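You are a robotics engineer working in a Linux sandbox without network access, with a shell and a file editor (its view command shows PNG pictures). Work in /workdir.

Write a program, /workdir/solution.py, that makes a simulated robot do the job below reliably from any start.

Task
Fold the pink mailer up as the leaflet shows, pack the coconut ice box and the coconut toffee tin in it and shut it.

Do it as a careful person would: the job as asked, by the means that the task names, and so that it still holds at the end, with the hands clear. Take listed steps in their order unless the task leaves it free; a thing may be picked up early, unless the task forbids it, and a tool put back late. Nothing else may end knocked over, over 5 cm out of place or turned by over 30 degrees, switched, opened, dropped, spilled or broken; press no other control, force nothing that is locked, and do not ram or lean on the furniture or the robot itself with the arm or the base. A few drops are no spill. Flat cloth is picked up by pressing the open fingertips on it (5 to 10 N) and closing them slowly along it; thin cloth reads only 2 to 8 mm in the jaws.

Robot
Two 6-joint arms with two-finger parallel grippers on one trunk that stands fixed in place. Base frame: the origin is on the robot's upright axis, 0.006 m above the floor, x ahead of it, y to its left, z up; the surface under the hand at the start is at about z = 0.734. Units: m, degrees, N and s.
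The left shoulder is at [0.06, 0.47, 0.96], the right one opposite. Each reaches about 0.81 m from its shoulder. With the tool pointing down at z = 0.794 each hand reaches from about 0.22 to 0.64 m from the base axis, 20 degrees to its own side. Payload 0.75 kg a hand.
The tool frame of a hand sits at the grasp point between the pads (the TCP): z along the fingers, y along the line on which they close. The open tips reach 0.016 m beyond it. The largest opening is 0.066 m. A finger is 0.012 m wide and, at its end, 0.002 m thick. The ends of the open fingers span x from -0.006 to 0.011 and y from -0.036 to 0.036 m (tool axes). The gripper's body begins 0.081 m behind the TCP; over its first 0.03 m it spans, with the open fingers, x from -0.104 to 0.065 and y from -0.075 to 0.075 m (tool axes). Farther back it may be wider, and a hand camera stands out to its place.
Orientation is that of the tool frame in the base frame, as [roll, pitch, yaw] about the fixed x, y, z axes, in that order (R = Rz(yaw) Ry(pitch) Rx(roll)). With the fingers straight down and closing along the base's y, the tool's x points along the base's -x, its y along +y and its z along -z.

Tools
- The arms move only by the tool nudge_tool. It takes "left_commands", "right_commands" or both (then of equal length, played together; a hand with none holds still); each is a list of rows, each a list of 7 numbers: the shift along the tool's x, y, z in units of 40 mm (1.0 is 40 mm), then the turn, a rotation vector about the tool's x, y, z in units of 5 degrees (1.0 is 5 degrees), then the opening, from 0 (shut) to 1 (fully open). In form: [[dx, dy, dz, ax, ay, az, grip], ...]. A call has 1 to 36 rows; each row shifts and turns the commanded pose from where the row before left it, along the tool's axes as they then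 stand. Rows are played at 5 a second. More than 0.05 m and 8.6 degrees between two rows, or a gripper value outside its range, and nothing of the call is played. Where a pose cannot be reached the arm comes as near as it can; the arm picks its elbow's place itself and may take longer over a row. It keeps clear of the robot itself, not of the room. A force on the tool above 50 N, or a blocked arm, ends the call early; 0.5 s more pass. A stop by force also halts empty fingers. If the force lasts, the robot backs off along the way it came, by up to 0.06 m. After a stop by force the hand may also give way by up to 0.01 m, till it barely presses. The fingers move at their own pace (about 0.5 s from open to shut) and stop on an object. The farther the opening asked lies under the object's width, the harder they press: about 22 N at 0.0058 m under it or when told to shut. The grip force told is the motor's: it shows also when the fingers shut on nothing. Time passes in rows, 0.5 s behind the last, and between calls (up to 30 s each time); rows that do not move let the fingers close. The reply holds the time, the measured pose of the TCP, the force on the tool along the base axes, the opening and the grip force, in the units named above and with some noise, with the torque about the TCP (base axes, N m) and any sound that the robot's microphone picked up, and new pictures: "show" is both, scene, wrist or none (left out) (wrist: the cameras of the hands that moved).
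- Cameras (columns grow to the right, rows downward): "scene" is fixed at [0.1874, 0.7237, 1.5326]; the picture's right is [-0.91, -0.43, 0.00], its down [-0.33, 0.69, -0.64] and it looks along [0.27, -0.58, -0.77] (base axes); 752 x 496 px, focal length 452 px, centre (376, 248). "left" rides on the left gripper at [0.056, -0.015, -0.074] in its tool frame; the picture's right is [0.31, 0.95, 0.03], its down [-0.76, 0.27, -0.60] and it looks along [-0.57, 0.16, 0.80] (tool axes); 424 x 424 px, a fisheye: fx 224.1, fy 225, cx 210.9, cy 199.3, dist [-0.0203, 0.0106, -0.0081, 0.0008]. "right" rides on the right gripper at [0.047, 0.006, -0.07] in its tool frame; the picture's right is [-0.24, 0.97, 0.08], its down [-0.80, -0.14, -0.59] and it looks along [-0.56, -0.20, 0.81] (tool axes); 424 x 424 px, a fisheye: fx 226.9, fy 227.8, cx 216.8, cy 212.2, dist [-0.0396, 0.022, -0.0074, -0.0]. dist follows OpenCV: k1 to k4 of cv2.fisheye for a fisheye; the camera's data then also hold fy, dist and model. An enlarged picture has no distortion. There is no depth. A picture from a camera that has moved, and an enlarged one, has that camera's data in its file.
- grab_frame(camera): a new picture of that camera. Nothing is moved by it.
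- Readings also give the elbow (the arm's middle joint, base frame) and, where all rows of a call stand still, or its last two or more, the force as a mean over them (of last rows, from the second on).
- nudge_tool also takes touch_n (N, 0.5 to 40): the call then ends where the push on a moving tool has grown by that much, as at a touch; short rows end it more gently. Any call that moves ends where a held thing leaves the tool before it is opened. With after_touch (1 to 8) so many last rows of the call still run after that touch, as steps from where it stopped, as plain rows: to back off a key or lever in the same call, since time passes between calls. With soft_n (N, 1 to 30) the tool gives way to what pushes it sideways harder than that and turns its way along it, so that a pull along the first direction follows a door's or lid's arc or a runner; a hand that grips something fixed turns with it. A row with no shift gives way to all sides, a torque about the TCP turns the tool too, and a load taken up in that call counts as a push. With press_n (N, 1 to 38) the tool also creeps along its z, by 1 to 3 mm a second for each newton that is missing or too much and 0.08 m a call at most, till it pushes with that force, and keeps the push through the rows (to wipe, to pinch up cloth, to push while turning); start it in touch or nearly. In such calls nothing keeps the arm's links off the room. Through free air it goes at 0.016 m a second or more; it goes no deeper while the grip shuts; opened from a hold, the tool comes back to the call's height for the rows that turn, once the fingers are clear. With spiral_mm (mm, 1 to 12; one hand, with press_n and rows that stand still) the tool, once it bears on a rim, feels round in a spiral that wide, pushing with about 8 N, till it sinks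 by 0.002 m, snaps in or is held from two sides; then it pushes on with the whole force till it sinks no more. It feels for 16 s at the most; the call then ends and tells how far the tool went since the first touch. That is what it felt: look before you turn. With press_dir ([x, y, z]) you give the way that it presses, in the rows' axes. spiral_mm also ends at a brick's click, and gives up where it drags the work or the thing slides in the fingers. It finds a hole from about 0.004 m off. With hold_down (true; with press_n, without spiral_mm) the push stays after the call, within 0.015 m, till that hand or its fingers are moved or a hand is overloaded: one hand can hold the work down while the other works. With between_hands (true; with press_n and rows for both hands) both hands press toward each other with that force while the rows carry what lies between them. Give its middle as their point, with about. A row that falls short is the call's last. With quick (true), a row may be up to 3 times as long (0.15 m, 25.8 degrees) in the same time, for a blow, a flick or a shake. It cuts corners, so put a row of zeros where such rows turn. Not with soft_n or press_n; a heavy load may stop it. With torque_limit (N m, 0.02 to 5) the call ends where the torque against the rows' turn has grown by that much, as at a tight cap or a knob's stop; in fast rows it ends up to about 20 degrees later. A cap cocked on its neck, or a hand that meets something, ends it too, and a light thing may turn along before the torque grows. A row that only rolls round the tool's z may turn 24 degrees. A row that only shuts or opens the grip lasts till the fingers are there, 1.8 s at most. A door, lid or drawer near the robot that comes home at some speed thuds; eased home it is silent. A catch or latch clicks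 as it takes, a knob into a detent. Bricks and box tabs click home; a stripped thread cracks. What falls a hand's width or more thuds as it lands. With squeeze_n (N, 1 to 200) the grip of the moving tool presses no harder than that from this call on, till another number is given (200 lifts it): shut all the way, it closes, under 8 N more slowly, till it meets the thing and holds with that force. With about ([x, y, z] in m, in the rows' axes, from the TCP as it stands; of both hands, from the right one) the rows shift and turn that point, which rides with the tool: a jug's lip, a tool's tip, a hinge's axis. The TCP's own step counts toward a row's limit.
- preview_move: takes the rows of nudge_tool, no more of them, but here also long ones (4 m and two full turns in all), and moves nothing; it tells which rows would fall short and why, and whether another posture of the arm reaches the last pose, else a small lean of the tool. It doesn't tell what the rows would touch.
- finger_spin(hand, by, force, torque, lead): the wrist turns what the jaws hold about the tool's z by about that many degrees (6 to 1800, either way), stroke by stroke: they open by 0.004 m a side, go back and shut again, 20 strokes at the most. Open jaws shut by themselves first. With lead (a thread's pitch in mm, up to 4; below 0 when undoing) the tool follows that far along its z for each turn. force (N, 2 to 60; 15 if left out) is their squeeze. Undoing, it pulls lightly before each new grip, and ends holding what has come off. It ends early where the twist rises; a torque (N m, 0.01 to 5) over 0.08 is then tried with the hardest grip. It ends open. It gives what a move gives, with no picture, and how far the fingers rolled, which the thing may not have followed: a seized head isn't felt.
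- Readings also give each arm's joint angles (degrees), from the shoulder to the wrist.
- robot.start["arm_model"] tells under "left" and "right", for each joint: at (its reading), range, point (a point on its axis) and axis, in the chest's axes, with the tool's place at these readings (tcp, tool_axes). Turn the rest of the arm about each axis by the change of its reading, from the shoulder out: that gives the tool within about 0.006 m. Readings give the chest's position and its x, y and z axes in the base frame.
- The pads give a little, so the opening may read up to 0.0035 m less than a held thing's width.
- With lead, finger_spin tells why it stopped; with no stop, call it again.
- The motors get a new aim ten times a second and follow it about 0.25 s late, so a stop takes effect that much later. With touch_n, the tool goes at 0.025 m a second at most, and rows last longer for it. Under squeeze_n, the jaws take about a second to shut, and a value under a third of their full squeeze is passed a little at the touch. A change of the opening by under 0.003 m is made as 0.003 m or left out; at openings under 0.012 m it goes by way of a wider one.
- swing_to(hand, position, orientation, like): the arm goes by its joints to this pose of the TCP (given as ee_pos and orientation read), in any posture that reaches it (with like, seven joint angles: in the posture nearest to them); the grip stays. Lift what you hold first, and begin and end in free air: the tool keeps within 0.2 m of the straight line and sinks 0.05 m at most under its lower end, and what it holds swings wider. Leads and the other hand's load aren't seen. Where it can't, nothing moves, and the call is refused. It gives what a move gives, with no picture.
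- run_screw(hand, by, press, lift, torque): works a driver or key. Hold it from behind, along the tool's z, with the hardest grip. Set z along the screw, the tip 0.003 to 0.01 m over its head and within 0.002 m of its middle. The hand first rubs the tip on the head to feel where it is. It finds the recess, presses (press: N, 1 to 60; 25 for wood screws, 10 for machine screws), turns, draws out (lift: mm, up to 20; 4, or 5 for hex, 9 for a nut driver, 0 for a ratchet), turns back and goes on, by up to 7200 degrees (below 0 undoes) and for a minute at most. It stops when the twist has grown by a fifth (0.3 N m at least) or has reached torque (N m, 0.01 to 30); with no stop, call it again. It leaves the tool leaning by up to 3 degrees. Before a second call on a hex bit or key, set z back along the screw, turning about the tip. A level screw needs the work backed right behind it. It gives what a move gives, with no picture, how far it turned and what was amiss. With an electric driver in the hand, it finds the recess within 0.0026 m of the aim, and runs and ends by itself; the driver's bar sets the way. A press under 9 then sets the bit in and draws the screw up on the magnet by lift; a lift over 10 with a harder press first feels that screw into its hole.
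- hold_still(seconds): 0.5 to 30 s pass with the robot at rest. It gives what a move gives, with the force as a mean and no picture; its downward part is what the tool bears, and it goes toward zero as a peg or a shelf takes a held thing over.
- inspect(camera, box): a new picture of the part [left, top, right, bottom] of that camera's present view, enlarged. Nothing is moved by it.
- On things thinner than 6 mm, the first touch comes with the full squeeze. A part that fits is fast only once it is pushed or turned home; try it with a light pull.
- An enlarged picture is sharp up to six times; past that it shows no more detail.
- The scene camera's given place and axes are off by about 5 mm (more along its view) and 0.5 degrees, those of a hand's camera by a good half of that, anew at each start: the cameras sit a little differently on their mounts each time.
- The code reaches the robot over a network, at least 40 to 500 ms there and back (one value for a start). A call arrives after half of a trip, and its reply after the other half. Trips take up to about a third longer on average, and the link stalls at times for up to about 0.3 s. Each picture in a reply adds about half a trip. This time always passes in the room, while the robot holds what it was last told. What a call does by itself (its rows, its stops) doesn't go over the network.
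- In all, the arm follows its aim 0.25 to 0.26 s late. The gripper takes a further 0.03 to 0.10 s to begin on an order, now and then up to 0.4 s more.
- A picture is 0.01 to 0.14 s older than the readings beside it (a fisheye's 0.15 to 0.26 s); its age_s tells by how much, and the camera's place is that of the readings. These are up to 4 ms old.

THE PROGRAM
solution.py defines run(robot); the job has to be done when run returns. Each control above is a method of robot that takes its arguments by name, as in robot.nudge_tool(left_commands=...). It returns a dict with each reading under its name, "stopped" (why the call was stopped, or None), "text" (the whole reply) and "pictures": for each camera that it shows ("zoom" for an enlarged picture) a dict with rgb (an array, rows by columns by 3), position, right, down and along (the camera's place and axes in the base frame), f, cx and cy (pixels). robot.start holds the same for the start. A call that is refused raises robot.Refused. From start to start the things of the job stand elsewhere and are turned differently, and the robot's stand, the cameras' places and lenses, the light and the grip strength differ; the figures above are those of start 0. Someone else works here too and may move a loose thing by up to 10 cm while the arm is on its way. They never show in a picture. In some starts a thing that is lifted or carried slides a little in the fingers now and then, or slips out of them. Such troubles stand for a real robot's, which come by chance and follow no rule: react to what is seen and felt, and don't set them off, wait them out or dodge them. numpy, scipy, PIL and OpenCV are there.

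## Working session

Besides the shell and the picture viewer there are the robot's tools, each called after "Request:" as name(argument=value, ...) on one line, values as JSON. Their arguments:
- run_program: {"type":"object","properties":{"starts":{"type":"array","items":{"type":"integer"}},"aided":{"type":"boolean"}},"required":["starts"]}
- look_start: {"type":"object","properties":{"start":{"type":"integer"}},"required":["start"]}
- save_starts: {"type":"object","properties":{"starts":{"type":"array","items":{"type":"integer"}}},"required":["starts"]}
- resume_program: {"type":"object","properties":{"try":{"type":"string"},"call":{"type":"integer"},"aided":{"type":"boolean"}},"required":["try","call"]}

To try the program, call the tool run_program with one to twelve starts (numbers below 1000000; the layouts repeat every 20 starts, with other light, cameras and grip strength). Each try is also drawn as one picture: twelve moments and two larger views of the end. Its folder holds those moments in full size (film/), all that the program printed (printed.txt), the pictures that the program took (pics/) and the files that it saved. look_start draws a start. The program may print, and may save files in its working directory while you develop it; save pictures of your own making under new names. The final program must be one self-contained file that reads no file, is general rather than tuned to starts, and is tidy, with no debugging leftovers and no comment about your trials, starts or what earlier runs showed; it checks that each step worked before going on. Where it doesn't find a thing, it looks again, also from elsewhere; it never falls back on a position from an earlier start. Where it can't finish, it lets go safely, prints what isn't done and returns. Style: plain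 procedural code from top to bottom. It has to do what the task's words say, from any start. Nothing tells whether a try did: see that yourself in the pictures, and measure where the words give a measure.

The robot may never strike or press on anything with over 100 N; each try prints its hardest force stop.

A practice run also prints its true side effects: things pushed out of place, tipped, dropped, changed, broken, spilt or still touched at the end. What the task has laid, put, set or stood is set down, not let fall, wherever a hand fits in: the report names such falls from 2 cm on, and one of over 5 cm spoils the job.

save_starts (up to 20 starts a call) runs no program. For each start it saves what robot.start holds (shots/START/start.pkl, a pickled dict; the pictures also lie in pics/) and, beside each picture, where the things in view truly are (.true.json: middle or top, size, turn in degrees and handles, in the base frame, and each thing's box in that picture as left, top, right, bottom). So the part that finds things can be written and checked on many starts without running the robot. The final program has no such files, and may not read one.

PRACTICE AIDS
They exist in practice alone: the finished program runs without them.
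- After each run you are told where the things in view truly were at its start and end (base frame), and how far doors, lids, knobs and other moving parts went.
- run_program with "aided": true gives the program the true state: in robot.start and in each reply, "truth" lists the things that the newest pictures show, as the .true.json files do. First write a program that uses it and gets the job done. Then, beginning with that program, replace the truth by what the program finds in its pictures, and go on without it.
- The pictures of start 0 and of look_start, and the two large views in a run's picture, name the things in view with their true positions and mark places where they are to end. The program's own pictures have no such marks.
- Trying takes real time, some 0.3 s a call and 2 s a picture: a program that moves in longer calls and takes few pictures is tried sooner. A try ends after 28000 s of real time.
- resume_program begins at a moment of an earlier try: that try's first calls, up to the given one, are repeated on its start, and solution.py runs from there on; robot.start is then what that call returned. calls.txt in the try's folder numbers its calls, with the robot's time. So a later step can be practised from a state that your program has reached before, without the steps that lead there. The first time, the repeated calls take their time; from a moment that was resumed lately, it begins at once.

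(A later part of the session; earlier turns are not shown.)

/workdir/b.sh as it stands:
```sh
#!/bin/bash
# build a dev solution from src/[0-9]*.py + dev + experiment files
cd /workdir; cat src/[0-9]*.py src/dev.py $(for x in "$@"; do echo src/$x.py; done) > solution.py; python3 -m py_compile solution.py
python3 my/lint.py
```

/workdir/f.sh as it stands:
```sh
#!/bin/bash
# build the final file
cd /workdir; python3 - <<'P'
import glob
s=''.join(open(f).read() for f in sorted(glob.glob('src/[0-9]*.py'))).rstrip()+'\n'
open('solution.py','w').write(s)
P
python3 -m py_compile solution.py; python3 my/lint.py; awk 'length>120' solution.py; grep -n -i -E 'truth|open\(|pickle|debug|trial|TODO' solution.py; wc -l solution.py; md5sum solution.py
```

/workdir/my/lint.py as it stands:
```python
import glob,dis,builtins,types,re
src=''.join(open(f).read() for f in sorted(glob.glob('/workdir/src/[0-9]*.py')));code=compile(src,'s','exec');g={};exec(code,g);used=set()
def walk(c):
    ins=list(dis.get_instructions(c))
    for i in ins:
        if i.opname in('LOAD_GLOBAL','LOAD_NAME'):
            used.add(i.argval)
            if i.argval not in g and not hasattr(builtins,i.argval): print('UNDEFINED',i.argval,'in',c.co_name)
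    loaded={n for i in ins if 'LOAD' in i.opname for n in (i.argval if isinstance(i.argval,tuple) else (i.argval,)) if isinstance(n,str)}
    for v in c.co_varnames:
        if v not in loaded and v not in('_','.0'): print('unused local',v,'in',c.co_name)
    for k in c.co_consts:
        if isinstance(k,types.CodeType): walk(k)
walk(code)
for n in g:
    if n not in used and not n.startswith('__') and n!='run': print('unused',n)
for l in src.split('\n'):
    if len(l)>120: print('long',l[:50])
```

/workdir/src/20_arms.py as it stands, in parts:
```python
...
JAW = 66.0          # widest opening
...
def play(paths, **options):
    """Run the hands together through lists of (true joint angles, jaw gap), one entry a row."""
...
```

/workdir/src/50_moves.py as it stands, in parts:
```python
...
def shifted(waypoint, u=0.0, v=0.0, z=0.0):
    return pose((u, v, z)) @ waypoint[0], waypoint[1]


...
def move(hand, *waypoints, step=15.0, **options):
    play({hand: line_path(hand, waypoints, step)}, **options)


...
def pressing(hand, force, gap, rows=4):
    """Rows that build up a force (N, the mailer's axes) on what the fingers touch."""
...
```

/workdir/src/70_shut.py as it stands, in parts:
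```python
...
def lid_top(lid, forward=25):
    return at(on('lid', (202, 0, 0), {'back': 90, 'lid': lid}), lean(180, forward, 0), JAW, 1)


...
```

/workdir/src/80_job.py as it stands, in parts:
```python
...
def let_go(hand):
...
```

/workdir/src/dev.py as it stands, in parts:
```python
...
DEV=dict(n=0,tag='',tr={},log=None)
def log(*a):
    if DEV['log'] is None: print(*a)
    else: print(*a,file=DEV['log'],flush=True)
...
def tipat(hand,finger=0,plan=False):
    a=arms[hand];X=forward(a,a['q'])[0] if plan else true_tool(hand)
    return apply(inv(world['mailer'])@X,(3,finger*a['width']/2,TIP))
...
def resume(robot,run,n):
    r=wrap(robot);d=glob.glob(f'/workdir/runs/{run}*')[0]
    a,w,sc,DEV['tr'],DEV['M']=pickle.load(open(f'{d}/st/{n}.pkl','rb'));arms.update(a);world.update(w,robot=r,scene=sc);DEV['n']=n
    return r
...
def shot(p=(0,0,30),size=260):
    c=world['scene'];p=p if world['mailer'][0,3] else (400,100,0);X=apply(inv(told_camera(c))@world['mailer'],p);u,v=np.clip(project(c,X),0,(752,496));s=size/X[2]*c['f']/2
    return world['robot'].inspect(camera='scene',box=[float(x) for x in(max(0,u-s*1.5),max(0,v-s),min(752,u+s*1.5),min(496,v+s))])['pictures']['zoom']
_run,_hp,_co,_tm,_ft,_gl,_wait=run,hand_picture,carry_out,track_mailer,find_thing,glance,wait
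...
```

Request:
resume_program(try="085_start106", call=547, aided=true)

```text
start 106: the program ran to its end; ended at 1177 s after 7 calls; force stops 0; side effects: none; picture: runs/087_start106/film.png
truly, at the start (base frame, m): pink mailer middle [0.385, 0.248, 0.748], turned -92.0 degrees; coconut ice box middle [0.538, -0.087, 0.761], turned -14.0 degrees; pink mailer inside top [0.389, 0.248, 0.75], turned -92.0 degrees; coconut toffee tin middle [0.46, -0.032, 0.76], turned 105.0 degrees; pink mailer left outer wall middle [0.389, 0.363, 0.748], turned to -0.0 degrees (shut 90.0, open 0.0); pink mailer left front ear middle [0.302, 0.357, 0.748], turned to -0.0 degrees (shut 90.0, open 0.0); pink mailer front wall middle [0.297, 0.252, 0.748], turned to 0.0 degrees (shut 90.0, open 0.0); pink mailer left wall top middle [0.391, 0.398, 0.748], turned to 0.0 degrees (shut 90.0, open 0.0); pink mailer right inner wall middle [0.377, 0.064, 0.748], turned to 0.0 degrees (shut 90.0, open 0.0); pink mailer left back ear middle [0.475, 0.35, 0.748], turned to 0.0 degrees (shut 90.0, open 0.0); pink mailer back wall middle [0.473, 0.245, 0.748], turned to -0.0 degrees (shut 90.0, open 0.0); pink mailer left inner wall middle [0.392, 0.432, 0.748], turned to 0.0 degrees (shut 90.0, open 0.0); pink mailer right wall top middle [0.379, 0.099, 0.748], turned to 0.0 degrees (shut 90.0, open 0.0); pink mailer right front ear middle [0.294, 0.147, 0.748], turned to -0.0 degrees (shut 90.0, open 0.0); pink mailer right outer wall middle [0.38, 0.134, 0.748], turned to -0.0 degrees (shut 90.0, open 0.0); pink mailer right back ear middle [0.467, 0.14, 0.748], turned to 0.0 degrees (shut 90.0, open 0.0)
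truly, at the end (base frame, m): pink mailer middle [0.389, 0.119, 0.748], turned -84.0 degrees; coconut ice box middle [0.391, 0.153, 0.759], turned 13.0 degrees; pink mailer inside top [0.393, 0.119, 0.75], turned -84.0 degrees; coconut toffee tin middle [0.397, 0.084, 0.759], turned -13.0 degrees; pink mailer right wall top middle [0.398, 0.039, 0.811], turned to 91.6 degrees (shut 90.0, open 0.0); pink mailer left wall top middle [0.38, 0.198, 0.811], turned to 90.2 degrees (shut 90.0, open 0.0); pink mailer right outer wall middle [0.398, 0.036, 0.78], turned to 89.6 degrees (shut 90.0, open 0.0); pink mailer right lid wing middle [0.396, 0.048, 0.789], turned to 92.1 degrees (shut 90.0, open 0.0); pink mailer right inner wall middle [0.397, 0.043, 0.78], turned to 87.7 degrees (shut 90.0, open 0.0); pink mailer right back ear middle [0.428, 0.042, 0.778], turned to 89.5 degrees (shut 90.0, open 0.0); pink mailer right front ear middle [0.366, 0.036, 0.779], turned to 89.5 degrees (shut 90.0, open 0.0); pink mailer left front ear middle [0.349, 0.195, 0.779], turned to 89.5 degrees (shut 90.0, open 0.0); pink mailer left lid wing middle [0.381, 0.189, 0.789], turned to 91.8 degrees (shut 90.0, open 0.0); pink mailer left outer wall middle [0.38, 0.202, 0.78], turned to 89.6 degrees (shut 90.0, open 0.0); pink mailer left inner wall middle [0.381, 0.195, 0.78], turned to 89.2 degrees (shut 90.0, open 0.0); black sweets tray middle [0.509, -0.068, 0.753], turned -133.0 degrees
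truly, parts that move: pink mailer left outer wall turns from 90 (shut) to 0 (open) degrees: -0 at the start, -0 to 90.4 on the way, 89.6 at the end; pink mailer left front ear turns from 90 (shut) to 0 (open) degrees: -0 at the start, -35.3 to 162.3 on the way, 89.5 at the end; pink mailer front wall turns from 90 (shut) to 0 (open) degrees: 0 at the start, 0 to 144.2 on the way, 89.3 at the end; pink mailer left wall top turns from 90 (shut) to 0 (open) degrees: 0 at the start, 0 to 93.3 on the way, 90.2 at the end; pink mailer right inner wall turns from 90 (shut) to 0 (open) degrees: 0 at the start, 0 to 109.5 on the way, 87.7 at the end; pink mailer left back ear turns from 90 (shut) to 0 (open) degrees: 0 at the start, -35.2 to 157.8 on the way, 89.5 at the end; pink mailer back wall turns from 90 (shut) to 0 (open) degrees: -0 at the start, -0.2 to 145.7 on the way, 90.9 at the end; pink mailer left inner wall turns from 90 (shut) to 0 (open) degrees: 0 at the start, 0 to 112.8 on the way, 89.2 at the end
```

```bash
cd /workdir; d=$(ls -d runs/*_start106 | tail -1); echo $d; grep "LID\|ABORT" $d/log.txt
```

```text
runs/087_start106
LID pressed 548 91.3 [38, 38] [ -1.9 -80.1  69.2] [-24.7   0.6  64.4] [-86.7   1.3  41.9]
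LID released 550 88.4 [41, 41] [ -1.9 -80.1  68.9] [-26.9  -0.   79.3] [-88.7   0.1  56.6]
LID away 552 88.4 [41] [ -2.  -80.1  68.9] [-26.  149.2 154.7] [-87.8 149.2 131.9]
LID unpinned 554 False [41, 41] [   0.6 -170.3  120.3] [-26.1 150.  154.7] [-87.9 149.9 131.8]
```

```bash
cd /workdir; cat > src/x1.py <<'E'
def see(t):
    shot((0,0,60),300);T=DEV['things']
    log('LID',t,DEV['n'],'lid' in DEV['fresh'] and DEV['tr']['lid'],[round(1000*(T[n]['centre'][2]-T['pink mailer']['centre'][2])) for n in('right lid wing','left lid wing') if n in DEV['fresh']],tipat('left',1))
def main(robot):
    resume(robot,'085_start106',547)
    home=lid_top(91,20)
    for k in range(2):
        _wait(20+10*k);see('pressed')
        move('left',home,shifted(home,z=15),step=3);see('released')
        if k==0: move('left',home,step=3);play({'left':pressing('left',(0,0,-18),JAW)})
    move('left',shifted(home,z=70),shifted(home,v=150,z=90),step=25)
    let_go('right');see('unpinned')
E
./b.sh x1
```

```text
(no output)
```

Request:
resume_program(try="085_start106", call=547, aided=true)

```text
start 106: the program ran to its end; ended at 1236 s after 13 calls; force stops 0; side effects: none; picture: runs/088_start106/film.png
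truly, at the start (base frame, m): pink mailer middle [0.385, 0.248, 0.748], turned -92.0 degrees; coconut ice box middle [0.538, -0.087, 0.761], turned -14.0 degrees; pink mailer inside top [0.389, 0.248, 0.75], turned -92.0 degrees; coconut toffee tin middle [0.46, -0.032, 0.76], turned 105.0 degrees; pink mailer left outer wall middle [0.389, 0.363, 0.748], turned to -0.0 degrees (shut 90.0, open 0.0); pink mailer left front ear middle [0.302, 0.357, 0.748], turned to -0.0 degrees (shut 90.0, open 0.0); pink mailer front wall middle [0.297, 0.252, 0.748], turned to 0.0 degrees (shut 90.0, open 0.0); pink mailer left wall top middle [0.391, 0.398, 0.748], turned to 0.0 degrees (shut 90.0, open 0.0); pink mailer right inner wall middle [0.377, 0.064, 0.748], turned to 0.0 degrees (shut 90.0, open 0.0); pink mailer left back ear middle [0.475, 0.35, 0.748], turned to 0.0 degrees (shut 90.0, open 0.0); pink mailer back wall middle [0.473, 0.245, 0.748], turned to -0.0 degrees (shut 90.0, open 0.0); pink mailer left inner wall middle [0.392, 0.432, 0.748], turned to 0.0 degrees (shut 90.0, open 0.0); pink mailer right wall top middle [0.379, 0.099, 0.748], turned to 0.0 degrees (shut 90.0, open 0.0); pink mailer right front ear middle [0.294, 0.147, 0.748], turned to -0.0 degrees (shut 90.0, open 0.0); pink mailer right outer wall middle [0.38, 0.134, 0.748], turned to -0.0 degrees (shut 90.0, open 0.0); pink mailer right back ear middle [0.467, 0.14, 0.748], turned to 0.0 degrees (shut 90.0, open 0.0)
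truly, at the end (base frame, m): pink mailer middle [0.389, 0.119, 0.748], turned -84.0 degrees; pink mailer right wall top middle [0.398, 0.039, 0.811], turned to 91.7 degrees (shut 90.0, open 0.0); pink mailer left wall top middle [0.38, 0.199, 0.811], turned to 90.2 degrees (shut 90.0, open 0.0); pink mailer right outer wall middle [0.398, 0.036, 0.78], turned to 89.6 degrees (shut 90.0, open 0.0); pink mailer right lid wing middle [0.397, 0.048, 0.789], turned to 92.1 degrees (shut 90.0, open 0.0); pink mailer right inner wall middle [0.397, 0.043, 0.78], turned to 87.7 degrees (shut 90.0, open 0.0); pink mailer left front ear middle [0.349, 0.195, 0.779], turned to 89.5 degrees (shut 90.0, open 0.0); pink mailer left lid wing middle [0.381, 0.19, 0.789], turned to 91.8 degrees (shut 90.0, open 0.0); pink mailer left outer wall middle [0.38, 0.202, 0.78], turned to 89.6 degrees (shut 90.0, open 0.0); pink mailer left inner wall middle [0.381, 0.195, 0.78], turned to 89.2 degrees (shut 90.0, open 0.0); black sweets tray middle [0.509, -0.068, 0.753], turned -133.0 degrees; pink mailer lid middle [0.389, 0.119, 0.812], turned to 88.6 degrees (shut 90.0, open 0.0); pink mailer tuck flap middle [0.335, 0.113, 0.784], turned to 91.0 degrees (shut 90.0, open 0.0); pink mailer front wall middle [0.332, 0.113, 0.78], turned to 89.4 degrees (shut 90.0, open 0.0); pink mailer back wall middle [0.445, 0.125, 0.78], turned to 90.9 degrees (shut 90.0, open 0.0)
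truly, parts that move: pink mailer left outer wall turns from 90 (shut) to 0 (open) degrees: -0 at the start, -0 to 89.6 on the way, 89.6 at the end; pink mailer left front ear turns from 90 (shut) to 0 (open) degrees: -0 at the start, -0 to 89.5 on the way, 89.5 at the end; pink mailer front wall turns from 90 (shut) to 0 (open) degrees: 0 at the start, 0 to 89.4 on the way, 89.4 at the end; pink mailer left wall top turns from 90 (shut) to 0 (open) degrees: 0 at the start, 0 to 90.2 on the way, 90.2 at the end; pink mailer right inner wall turns from 90 (shut) to 0 (open) degrees: 0 at the start, 0 to 87.7 on the way, 87.7 at the end; pink mailer left back ear turns from 90 (shut) to 0 (open) degrees: 0 at the start, 0 to 0 on the way, 0 at the end; pink mailer back wall turns from 90 (shut) to 0 (open) degrees: -0 at the start, -0 to 91.1 on the way, 90.9 at the end; pink mailer left inner wall turns from 90 (shut) to 0 (open) degrees: 0 at the start, 0 to 89.2 on the way, 89.2 at the end
```

```bash
cd /workdir; d=$(ls -d runs/*_start106 | tail -1); echo $d; grep "LID\|ABORT" $d/log.txt; for r in 070_start63 051_start46; do grep -A70 "STEP 20" runs/$r/log.txt | grep "      T\|lid l" | tr -s ' ' | sed -E 's/ \[[-0-9 ]*\]$//; s/L[FB]E=[0-9]+ |R[FB]E=[0-9]+ |[LR][OTI]=[0-9]+ //g' | cut -c1-110 | tail -6; done
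```

```text
runs/088_start106
LID pressed 549 91.3 [38, 38] [-24.7   0.6  64.3]
LID released 551 88.4 [41, 41] [-27.1   0.2  78.9]
LID pressed 555 91.4 [38, 38] [-26.9  -0.2  64.3]
LID released 557 88.7 [41, 41] [-24.9   1.1  79. ]
LID unpinned 560 88.6 [41, 41] [-25.1 149.5 154.5]
 T 533 ([0.393, 0.089, 0.738], 5.0, 0) front=89 lid=91 tuck=88 LW=89 RW=90
536 1110s shut_lid l [-56.8 0. 68.5] err [ 0.4 -0.4 -0.1] F [ 0 1 -3] w65.9
 T 537 ([0.393, 0.089, 0.738], 5.0, 0) front=89 lid=87 tuck=93 LW=89 RW=90
538 1113s shut_lid l [-56.8 150. 143.5] err [-0.3 -1.6 -1. ] F [ 3 -3 -1] w65.9
 T 539 ([0.393, 0.089, 0.738], 5.0, 0) front=89 back=91 lid=86 tuck=93 RW=90
 T 544 ([0.397, 0.086, 0.738], 5.0, 0) LW=89 RW=90
560 1004s shut_lid l [-56.8 0. 68.5] err [ 0.6 0.9 -0.3] F [ 0 0 -4] w65.6
 T 561 ([0.394, 0.116, 0.748], 6.0, 0) front=90 lid=84 tuck=95 LW=91 RW=102
562 1007s shut_lid l [-56.8 150. 143.5] err [ 0. -1.5 -0.1] F [ 3 -5 -1] w65.6
 T 563 ([0.394, 0.116, 0.748], 6.0, 0) front=90 back=91 lid=84 tuck=95 RW=102
 T 567 ([0.394, 0.116, 0.748], 6.0, 0) LW=91 RW=102
 T 571 ([0.394, 0.116, 0.748], 6.0, 0) LW=91 RW=102
```

```bash
cd /workdir && ./f.sh && wc -l solution.py && ls
```

```text
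743:def go_and_open(hand, waypoint):
799:    go_and_open(hand, view)
895:        go_and_open(hand, sided(hand, shifted(view, z=20 * attempt)))
1714 solution.py
6d11bebc3d4c31d49ac464f283864482  solution.py
1714 solution.py
C
G
L
M
P
R
S
T
W
__pycache__
b.sh
f.sh
my
old
pics
runs
shots
solution.py
src
start0
```

```bash
cd /workdir && sed -n 1,470p solution.py
```

```text
"""Fold the pink mailer, pack the coconut ice box and the coconut toffee tin in it, and shut it.

Both hand cameras first look at the flat mailer from many postures, which places it and corrects the arms'
readings. From then on a model of its panels is fitted to the pink outline before and after every step. One
hand holds the mailer while the other folds; each crease is folded so far over that it springs back square.
STEPS, at the end, lists the job in order.
"""
import re

import cv2
import numpy as np
from scipy.optimize import least_squares
from scipy.spatial.transform import Rotation

# ---------------------------------------------------------------- geometry (mm, degrees)

RAD = np.pi / 180
inv = np.linalg.inv
norm = np.linalg.norm


def sin(a):
    return np.sin(a * RAD)


def cos(a):
    return np.cos(a * RAD)


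def unit(v):
    v = np.asarray(v, float)
    return v / np.maximum(norm(v, axis=-1, keepdims=True), 1e-12)


def skew(a):
    return np.array([[0, -a[2], a[1]], [a[2], 0, -a[0]], [-a[1], a[0], 0]])


def rot(axis, angle):
    k = skew(axis)
    return np.eye(3) + sin(angle) * k + (1 - cos(angle)) * k @ k


def rot_z(angle):
    return rot((0, 0, 1), angle)


def pose(p, r=np.eye(3)):
    m = np.eye(4)
    m[:3, :3], m[:3, 3] = r, p
    return m


def offset(x):
    """The pose for a shift x[:3] and a rotation vector x[3:]."""
    return pose(x[:3], rot(unit(x[3:6]), norm(x[3:6])))


def twist(a, b):
    """Shift and rotation vector that lead from pose a to pose b."""
    return np.r_[b[:3, 3] - a[:3, 3], Rotation.from_matrix(b[:3, :3] @ a[:3, :3].T).as_rotvec() / RAD]


def blend(a, b, share):
    step = twist(a, b) * share
    return pose(a[:3, 3] + step[:3], offset(step)[:3, :3] @ a[:3, :3])


def apply(m, points):
    return np.asarray(points, float) @ m[:3, :3].T + m[:3, 3]


def level_pose(x):
    """The pose for x, y, z and a turn about the upright."""
    return pose(x[:3], rot_z(x[3]))


def heading(m):
    return np.arctan2(m[1, 0], m[0, 0]) / RAD


def squared_up(columns):
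    u, _, vt = np.linalg.svd(np.column_stack(columns))
    return u @ vt


def lean(toward, tilt, jaws):
    """Tool axes: the jaws close along azimuth `jaws`, then the wrist leans toward azimuth `toward`."""
    down = rot_z(jaws - 90) @ np.diag([-1.0, 1, -1])
    return rot((-sin(toward), cos(toward), 0), tilt) @ down


# ---------------------------------------------------------------- the arms

HANDS = ('left', 'right')
TIP = 16.0          # the fingertips lie this far beyond the TCP
JAW = 66.0          # widest opening
PARK = np.array([5.0, -18, 105, 0, 80, 5])
FRICTION = np.array([0.19, 0.54, 0.39, 0.18, 0.26, 0.21])     # lag of each joint behind its aim
FRICTION_PER_LOAD = np.array([0, 0.075, 0, 0, 0, 0])
SAG_PER_LOAD = np.array([0, -0.175, -0.10, -0.54, -0.2, 0])
GIVE = np.array([0.35, 0.21, 0.22, 0.3, 0.2, 2.7])           # degrees per N m
DECK = np.array([180, 833])                                  # front edge and top of the robot's own deck
HAND_BALLS = np.array([(-86, 0, -115, 35), (0, 52, -92, 31), (0, -52, -92, 31), (50, -4, -76, 24), (0, 50, -50, 22),
                       (0, -50, -50, 22), (0, 0, -140, 40), (0, 0, -200, 45)])  # the hand's bulk: centres, radii
FINGER = ((0, 4, 3), (45, 20, 24), (66, 22, 42), (85, 22, 46))  # behind its tip: half its width, its thickness

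arms = {}
world = {}


def check(condition, trouble):
    if not condition:
        raise RuntimeError(trouble)


def make_arm(start, hand):
    m, six = start['arm_model'][hand], [0, 1, 3, 4, 5, 6]
    chest = 1000 * np.array(start['chest position'])
    return dict(at=np.array(m['at'])[six], limits=np.array(m['range'])[six],
                point=1000 * np.array(m['point'])[six] + chest, axis=unit(np.array(m['axis'])[six]),
                tool=pose(1000 * np.array(m['tcp']) + chest, squared_up(m['tool_axes'])),
                zero=np.zeros(6), mount=np.zeros(6), way=np.zeros(6), gap=JAW, hold=None)


def forward(arm, q):
    """Tool pose, Jacobian and joint places for the joint angles q."""
    r, t = np.eye(3), np.zeros(3)
    points, axes = np.zeros((6, 3)), np.zeros((6, 3))
    for i in range(6):
        points[i], axes[i] = r @ arm['point'][i] + t, r @ arm['axis'][i]
        r = r @ rot(arm['axis'][i], q[i] - arm['at'][i])
        t = points[i] - r @ arm['point'][i]
    tool = pose(t, r) @ arm['tool']
    return tool, np.vstack([np.cross(axes, tool[:3, 3] - points).T * RAD, axes.T]), points


def inverse(arm, goal, q):
    """Joint angles near q for the tool pose; the fingertips' place counts more than their lean."""
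    low, high = arm['limits'][:, 0] + arm['zero'] + 4, arm['limits'][:, 1] + arm['zero'] - 4
    low[2] = 22
    q, weight = np.clip(q, low, high), np.array([1, 1, 1, 0.3, 0.3, 0.3])
    reach = pose((0, 0, TIP))
    for _ in range(25):
        tool, jac, _ = forward(arm, q)
        miss = twist(tool @ reach, goal @ reach)
        jac[:3] -= skew(tool[:3, 2] * TIP) @ jac[3:] * RAD
        jac *= weight[:, None]
        for _ in range(2):
            step = np.linalg.solve(jac.T @ jac + 0.002 * np.eye(6), jac.T @ (miss * weight))
            jac[:, ((q <= low) & (step < 0)) | ((q >= high) & (step > 0))] = 0
        if np.abs(step).max() < 0.01:
            break
        q = np.clip(q + step * min(1, 20 / np.abs(step).max()), low, high)
    return q, miss


def gravity_load(arm, q):
    tool, jac, p = forward(arm, q)
    masses = ((0.3 * p[1] + 0.7 * p[2], 7.7, 1), (0.4 * p[2] + 0.6 * p[4], 7.3, 2),
              (0.45 * tool[:3, 3] + 0.55 * p[4], 9.3, 4))
    return sum(weight / 1000 * (np.cross(at - p, (0, 0, -1)) * jac[3:].T).sum(1) * (np.arange(6) <= last)
               for at, weight, last in masses)


def lag(arm, q, way):
    """How far the aim has to lead each joint to keep it moving that way."""
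    load = gravity_load(arm, q)
    return way * (FRICTION + FRICTION_PER_LOAD * np.abs(load)) + SAG_PER_LOAD * load


def read_pose(reply, hand):
    return pose(1000 * np.array(reply[hand + '_ee_pos']),
                Rotation.from_euler('xyz', reply[hand + '_orientation'], degrees=True).as_matrix())


def take_readings(reply):
    world['reply'] = reply
    world['clicks'] += reply['text'].count('click')
    for hand, arm in arms.items():
        q = np.delete(reply[hand + '_joint angles'], 2)
        tool, jac, _ = forward(arm, q)
        arm['read'] = q + np.linalg.solve(jac.T @ jac + 4 * np.eye(6), jac.T @ twist(tool, read_pose(reply, hand)))
        arm['width'] = 1000 * reply[hand + '_gripper_width']


def true_joints(arm):
    return arm['read'] + arm['zero']


def true_tool(hand):
    return forward(arms[hand], true_joints(arms[hand]))[0]


def resting_aim(arm):
    """After a stop the robot aims each arm so that it stays where it is."""
    return forward(arm, arm['read'] + lag(arm, arm['read'], 0))[0]


def swing_aim(hand, aim, like):
    arm, angles = arms[hand], Rotation.from_matrix(aim[:3, :3]).as_euler('xyz', degrees=True)
    take_readings(world['robot'].swing_to(hand=hand, position=(aim[:3, 3] / 1000).tolist(),
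                                          orientation=angles.tolist(), like=np.insert(like, 2, 0).tolist()))
    arm['aim'] = aim
    if world['reply']['stopped']:
        arm.update(aim=resting_aim(arm), q=true_joints(arm))
        check('left the tool' in world['reply']['text'], f'the {hand} arm was stopped in a swing')


def renew_aim(hand):
    arm = arms[hand]
    try:
        swing_aim(hand, arm['aim'], arm['read'])
    except world['robot'].Refused:
        arm['aim'] = resting_aim(arm)


def swing(hand, q, splits=2):
    """Swing to a posture, in parts if the arc is too wide; this also makes the robot's aim known."""
    arm = arms[hand]
    read = q - arm['zero']
    way = np.clip((read - arm['read']) / 0.5, -1, 1)
    try:
        swing_aim(hand, forward(arm, read + lag(arm, read, way))[0], read)
    except world['robot'].Refused as refusal:
        if not splits:
            raise RuntimeError(f'the {hand} arm cannot swing there: {refusal}')
        swing(hand, (true_joints(arm) + q) / 2, splits - 1)
        swing(hand, q, splits - 1)
    arm.update(q=q, way=way)


def wait(seconds):
    take_readings(world['robot'].hold_still(seconds=seconds))


def row_between(a, b, gap):
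    step = twist(np.eye(4), inv(a) @ b)
    return [*(step[:3] / 40).tolist(), *(step[3:] / 5).tolist(), float(np.clip(gap / JAW, 0, 1))]


def play(paths, **options):
    """Run the hands together through lists of (true joint angles, jaw gap), one entry a row."""
    plan = []
    state = {hand: {key: arms[hand][key] for key in ('q', 'way', 'aim', 'gap')} for hand in paths}
    for i in range(max(len(path) for path in paths.values())):
        before, state, parts = state, {}, 1
        for hand, path in paths.items():
            arm, old = arms[hand], before[hand]
            q, gap = path[min(i, len(path) - 1)]
            way = np.clip(old['way'] + (q - old['q']) / 0.04, -1, 1)
            read = q - arm['zero']
            aim = forward(arm, read + lag(arm, read, way))[0]
            state[hand] = dict(q=q, way=way, aim=aim, gap=gap)
            step = twist(old['aim'], aim)
            parts = max(parts, int(norm(step[:3]) / 49) + 1, int(norm(step[3:]) / 8.5) + 1)
        for k in range(1, parts):
            plan.append({hand: dict(state[hand], aim=blend(before[hand]['aim'], state[hand]['aim'], k / parts))
                         for hand in paths})
        plan.append(state)
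    while plan:
        chunk = plan[:36 if len(plan) > 72 or len(plan) <= 36 else len(plan) // 2]
        rows = {}
        for hand in paths:
            aims = [arms[hand]['aim']] + [state[hand]['aim'] for state in chunk]
            rows[hand + '_commands'] = [row_between(a, b, state[hand]['gap'])
                                        for a, b, state in zip(aims, aims[1:], chunk)]
        reply = world['robot'].nudge_tool(**rows, **options)
        take_readings(reply)
        let_go = re.search(r'stopped in row (\d+).*left the tool', reply['text'])
        shortfalls = [max(2000 * float(metres), float(degrees))
                      for metres, degrees in re.findall(r'short by ([\d.]+) m and ([\d.]+) degrees', reply['text'])]
        if let_go:
            chunk = chunk[:int(let_go.group(1))]
        for hand, arm in arms.items():
            if reply['stopped'] and hand not in paths:      # a stop also relaxes the arm that holds still
                arm['aim'] = resting_aim(arm)
                if arm['hold'] and f'({hand} hand)' not in reply['text']:
                    play({hand: [(arm['q'], arm['gap'])]})
        for hand in paths:
            arms[hand].update(chunk[-1][hand])
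        if let_go or not reply['stopped'] and 0 < max(shortfalls, default=0) < 7:
            for hand in paths:
                renew_aim(hand)
        elif reply['stopped'] or 'hand out of reach' in reply['text']:
            for hand in paths:
                swing(hand, true_joints(arms[hand]))
            raise RuntimeError('an arm was stopped on its way')
        plan = plan[len(chunk):]


# ---------------------------------------------------------------- the mailer
# Its frame lies under the middle of its floor: u runs toward the lid, v to the left, z up.

BOARD = 3.0
ROUGH_TABLE = 738.0         # the table's height to within a centimetre or two; the cameras find it exactly
TRAY_RIM, TRAY_FLOOR, SWEET_HEIGHT = 12.0, 3.5, 19.0
SIDES = {'left': 1, 'right': -1}
OTHER = {'left': 'right', 'right': 'left'}
ENDS = {'back': 1, 'front': -1}
SWEETS = ('ice box', 'toffee tin')


def mirrored(half):
    return half + [(u, -v) for u, v in half[::-1]]


def make_panels():
    """name: (parent, point on the crease, axis of the fold, clockwise outline on the flat blank)"""
    panels = {
        'floor': (None, (0, 0), (1, 0), mirrored([(-56.5, 83.3), (56.5, 83.3)])),
        'front': ('floor', (-56.5, 0), (0, 1),
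                  mirrored([(-109.5, 2), (-112.5, 7.5), (-120, 11), (-120, 80), (-56.5, 80)])),
        'back': ('floor', (56.5, 0), (0, -1), mirrored([(56.5, 80), (119.7, 80)])),
        'lid': ('back', (119.7, 0), (0, -1), mirrored([(119.7, 72.5), (229.7, 72.5)])),
        'tuck': ('lid', (229.7, 0), (0, -1),
                 mirrored([(229.7, 67.5), (268, 67.5), (277, 64.5), (283.5, 58), (286.5, 49)]))}
    ear = [(59.5, 80), (59.5, 129), (64, 132.5), (102, 132.5), (116, 107), (118, 80)]
    inner = [(19, 214.3), (22, 217.7), (37.5, 217.7), (40.5, 214.3), (51.5, 214.3), (53.5, 153.3)]
    wing = [(121.5, 72.5), (127, 88), (137, 102), (151, 115), (168.5, 126.5), (203.5, 126.5), (222.5, 72.5)]
    for side, s in SIDES.items():
        for name, parent, crease, outline in (
                ('front ear', 'front', 80, [(-u, v) for u, v in ear[::-1]]),
                ('back ear', 'back', 80, ear),
                ('outer', 'floor', 83.3,
                 [(-56.5, 83.3), (-57.8, 90), (-57.8, 146.5), (57.8, 146.5), (57.8, 90), (56.5, 83.3)]),
                ('top', side + ' outer', 146.5, [(-54, 146.5), (-54, 153.3), (54, 153.3), (54, 146.5)]),
                ('inner', side + ' top', 153.3, [(-u, v) for u, v in inner[::-1]] + inner),
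                ('wing', 'lid', 72.5, wing)):
            panels[side + ' ' + name] = (parent, (0, s * crease), (s, 0), [(u, s * v) for u, v in outline][::s])
    return panels


PANELS = make_panels()


def panel_poses(folds):
    """For each panel, the pose that takes it from the flat blank to where these folds put it."""
    poses = {}
    for name, (parent, point, axis, _) in PANELS.items():
        r, pivot = rot((*axis, 0), folds.get(name, 0)), np.array([*point, BOARD / 2])
        poses[name] = poses.get(parent, np.eye(4)) @ pose(pivot - r @ pivot, r)
    return poses


def in_pieces(corners, step):
    """A closed outline as short pieces: (pieces, two ends, xyz)."""
    ends = np.vstack([np.linspace(a, b, int(norm(b - a) / step) + 1, endpoint=False)
                      for a, b in zip(np.array(corners), np.roll(corners, -1, 0))])
    ends = np.c_[ends, np.zeros(len(ends))]
    return np.stack([ends, np.roll(ends, -1, 0)], 1)


RIMS = [in_pieces(panel[3], 6) for panel in PANELS.values()]
RIM, RIM_PANEL = np.vstack(RIMS), np.repeat(np.arange(len(RIMS)), [len(rim) for rim in RIMS])


def folded(folds, pieces=RIM, panels=RIM_PANEL):
    """Where these folds put pieces of the flat blank."""
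    poses = np.array(list(panel_poses(folds).values()))[panels]
    return pieces @ poses[:, :3, :3].transpose(0, 2, 1) + poses[:, None, :3, 3]


# ---------------------------------------------------------------- pictures

LETTER_SIZE = cv2.getStructuringElement(cv2.MORPH_ELLIPSE, (17, 17))       # print up to this size is painted over


def told_camera(picture):
    return pose(1000 * np.array(picture['position']), squared_up([picture[k] for k in ('right', 'down', 'along')]))


def project(picture, points):
    """Pixels of points given in the camera's axes."""
    centre = [picture['cx'], picture['cy']]
    if 'dist' not in picture:
        return points[..., :2] / np.maximum(points[..., 2:], 1) * picture['f'] + centre
    r = norm(points[..., :2], axis=-1, keepdims=True) + 1e-9
    angle = np.arctan2(r, points[..., 2:])
    bent = angle * np.polyval([*picture['dist'][::-1], 1], np.minimum(angle, 1.3) ** 2)
    return points[..., :2] / r * bent * [picture['f'], picture['fy']] + centre


def seen(picture, points):
    return project(picture, apply(inv(picture['pose']), points))


def sample(image, pixels):
    return cv2.remap(image, np.float32(pixels[..., 0]), np.float32(pixels[..., 1]), cv2.INTER_LINEAR)


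def clear_view(picture, brightness, camera, gap):
    """The mask of what lies within the lens's circle and not behind the hand's own fingers."""
    clear = np.zeros(brightness.shape, np.uint8)
    cv2.fillConvexPoly(clear, cv2.convexHull(cv2.findNonZero(np.uint8(cv2.blur(brightness, (5, 5)) > 14))), 1)
    for s in (1, -1):
        finger = np.array([(3 + k * half, s * (gap / 2 + out), TIP - back) for back, half, thick in FINGER
                           for k in (1, -1) for out in (0, thick)])
        finger = np.vstack([np.linspace(corner, finger, 4).reshape(-1, 3) for corner in finger])
        cv2.fillConvexPoly(clear, cv2.convexHull(np.int32(project(picture, apply(inv(camera), finger)))), 0)
    return np.float32(cv2.erode(clear, np.ones((7, 7))))


def develop(picture, camera, gap, tints):
    """Add maps of the things' colours and their votes: +1 for that colour, -1 for another, 0 where unseen.

    `tints` are how pink the card and how ruddy the table look to this camera; without them they are measured.
    """
    smooth = cv2.GaussianBlur(picture['rgb'].astype(np.float32), (0, 0), 0.8)
    red, green, blue = np.log(smooth + 8).transpose(2, 0, 1)
    clear, light = clear_view(picture, smooth.max(2), camera, gap), smooth.max(2) / np.percentile(smooth.max(2), 75)
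    pink, ruddy, lit = 0.6 * red + blue - 1.6 * green, red - green, light * clear > 0.6
    if tints is None:
        card = np.percentile(pink[light * clear > 0.4], 97)
        tints = card, np.percentile(ruddy[lit & (pink <= max(card - 0.19, np.median(pink[lit])))], 75)
    brown = 1.2 * (ruddy - tints[1] - 0.11)                             # pink that gets its light from the table
    grey = np.clip(np.median((red - blue)[lit]) - red + blue, 0, 0.5)   # black that shines under a lamp
    teal, white = (green - red - np.abs(blue - green) / 2 - 0.25) / 2.5, smooth.min(2) + 8
    maps = dict(pink=np.logaddexp(15 * (pink - tints[0] + 0.14), 15 * brown) / 15 - 0.02,
                teal=cv2.morphologyEx(teal, cv2.MORPH_CLOSE, LETTER_SIZE),
                pale=(np.log(white / cv2.GaussianBlur(white, (0, 0), 16)) - 0.1) / 2.5,
                dark=grey / 5 - np.log(light + 0.55) / 3)
    votes = {name: np.float32(np.clip(image / 0.06, -1, 1) * clear) for name, image in maps.items()}
    open_view = np.float32(clear * ((light > 0.33) | (cv2.blur(votes['pink'], (5, 5)) > 0)))
    votes['pink'] *= open_view
    picture.update(maps={name: np.float32(image) for name, image in maps.items()}, votes=votes, tints=tints,
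                   light=np.float32(light), usable=dict(pink=open_view, teal=clear, pale=clear, dark=clear))


def hand_picture(hand):
    """A picture from a hand's camera, with that camera's true pose."""
    arm = arms[hand]
    wait(0.5)
    picture = world['robot'].grab_frame(camera=hand)['pictures'][hand]
    camera = arm['camera'] @ offset(arm['mount'])
    picture['pose'] = true_tool(hand) @ camera
    develop(picture, camera, arm['width'], arm['tints'])
    return picture


def search(picture, colour, frame, pieces, reach, turns, step):
    """The level pose round `frame` at which an outline parts this colour best from the rest."""
    pieces = pieces[::len(pieces) // 90 + 1]
    points, eye = pieces.mean(1), apply(inv(frame), picture['pose'][:3, 3])
    outward = 0.8 * step * unit(np.cross(pieces[:, 1] - pieces[:, 0], points - eye) * (1, 1, 0))
    probes, signs = np.vstack([points - outward, points + outward]), np.repeat((1, -1), len(points))
    steps = step * np.arange(-(reach // step), reach // step + 1)
    shifts, options = np.stack(np.meshgrid(steps, steps, 0), -1).reshape(-1, 3), []
    for turn in turns:
        turned = frame @ level_pose((0, 0, 0, turn))
        votes = sample(picture['votes'][colour], seen(picture, apply(turned, probes) + shifts[:, None]))
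        score = (votes * signs).mean(1) - 0.03 * norm(shifts, axis=1) / reach - 1e-4 * abs(turn)
        options.append((score.max(), pose(shifts[score.argmax()]) @ turned))
    return max(options, key=lambda option: option[0])[1]


def on_screen(picture, pieces):
    """The middles of an outline's pieces in the picture, and their outward normals."""
    ends = seen(picture, pieces)
    return ends.mean(1), unit(ends[:, 1] - ends[:, 0])[:, ::-1] * (1, -1)


def colour_edges(picture, colour, pixels, normals, reach):
    """Along each normal, where the colour ends: the distances, and which of them were found."""
    steps = np.arange(-reach - 3, reach + 3.01, 0.5)
    lines = pixels[:, None] + steps[None, :, None] * normals[:, None]
    kernel = np.r_[-6:7] * np.exp(-np.r_[-6:7] ** 2 / 12)
    values = sample(picture['maps'][colour], lines)
    drop = -cv2.filter2D(values, -1, kernel[None] / kernel[7:].sum())[:, 6:-6]
    fair = (sample(picture['usable'][colour], lines[:, 12:]) > 0.9) & (values[:, :-12] > -0.04)
```

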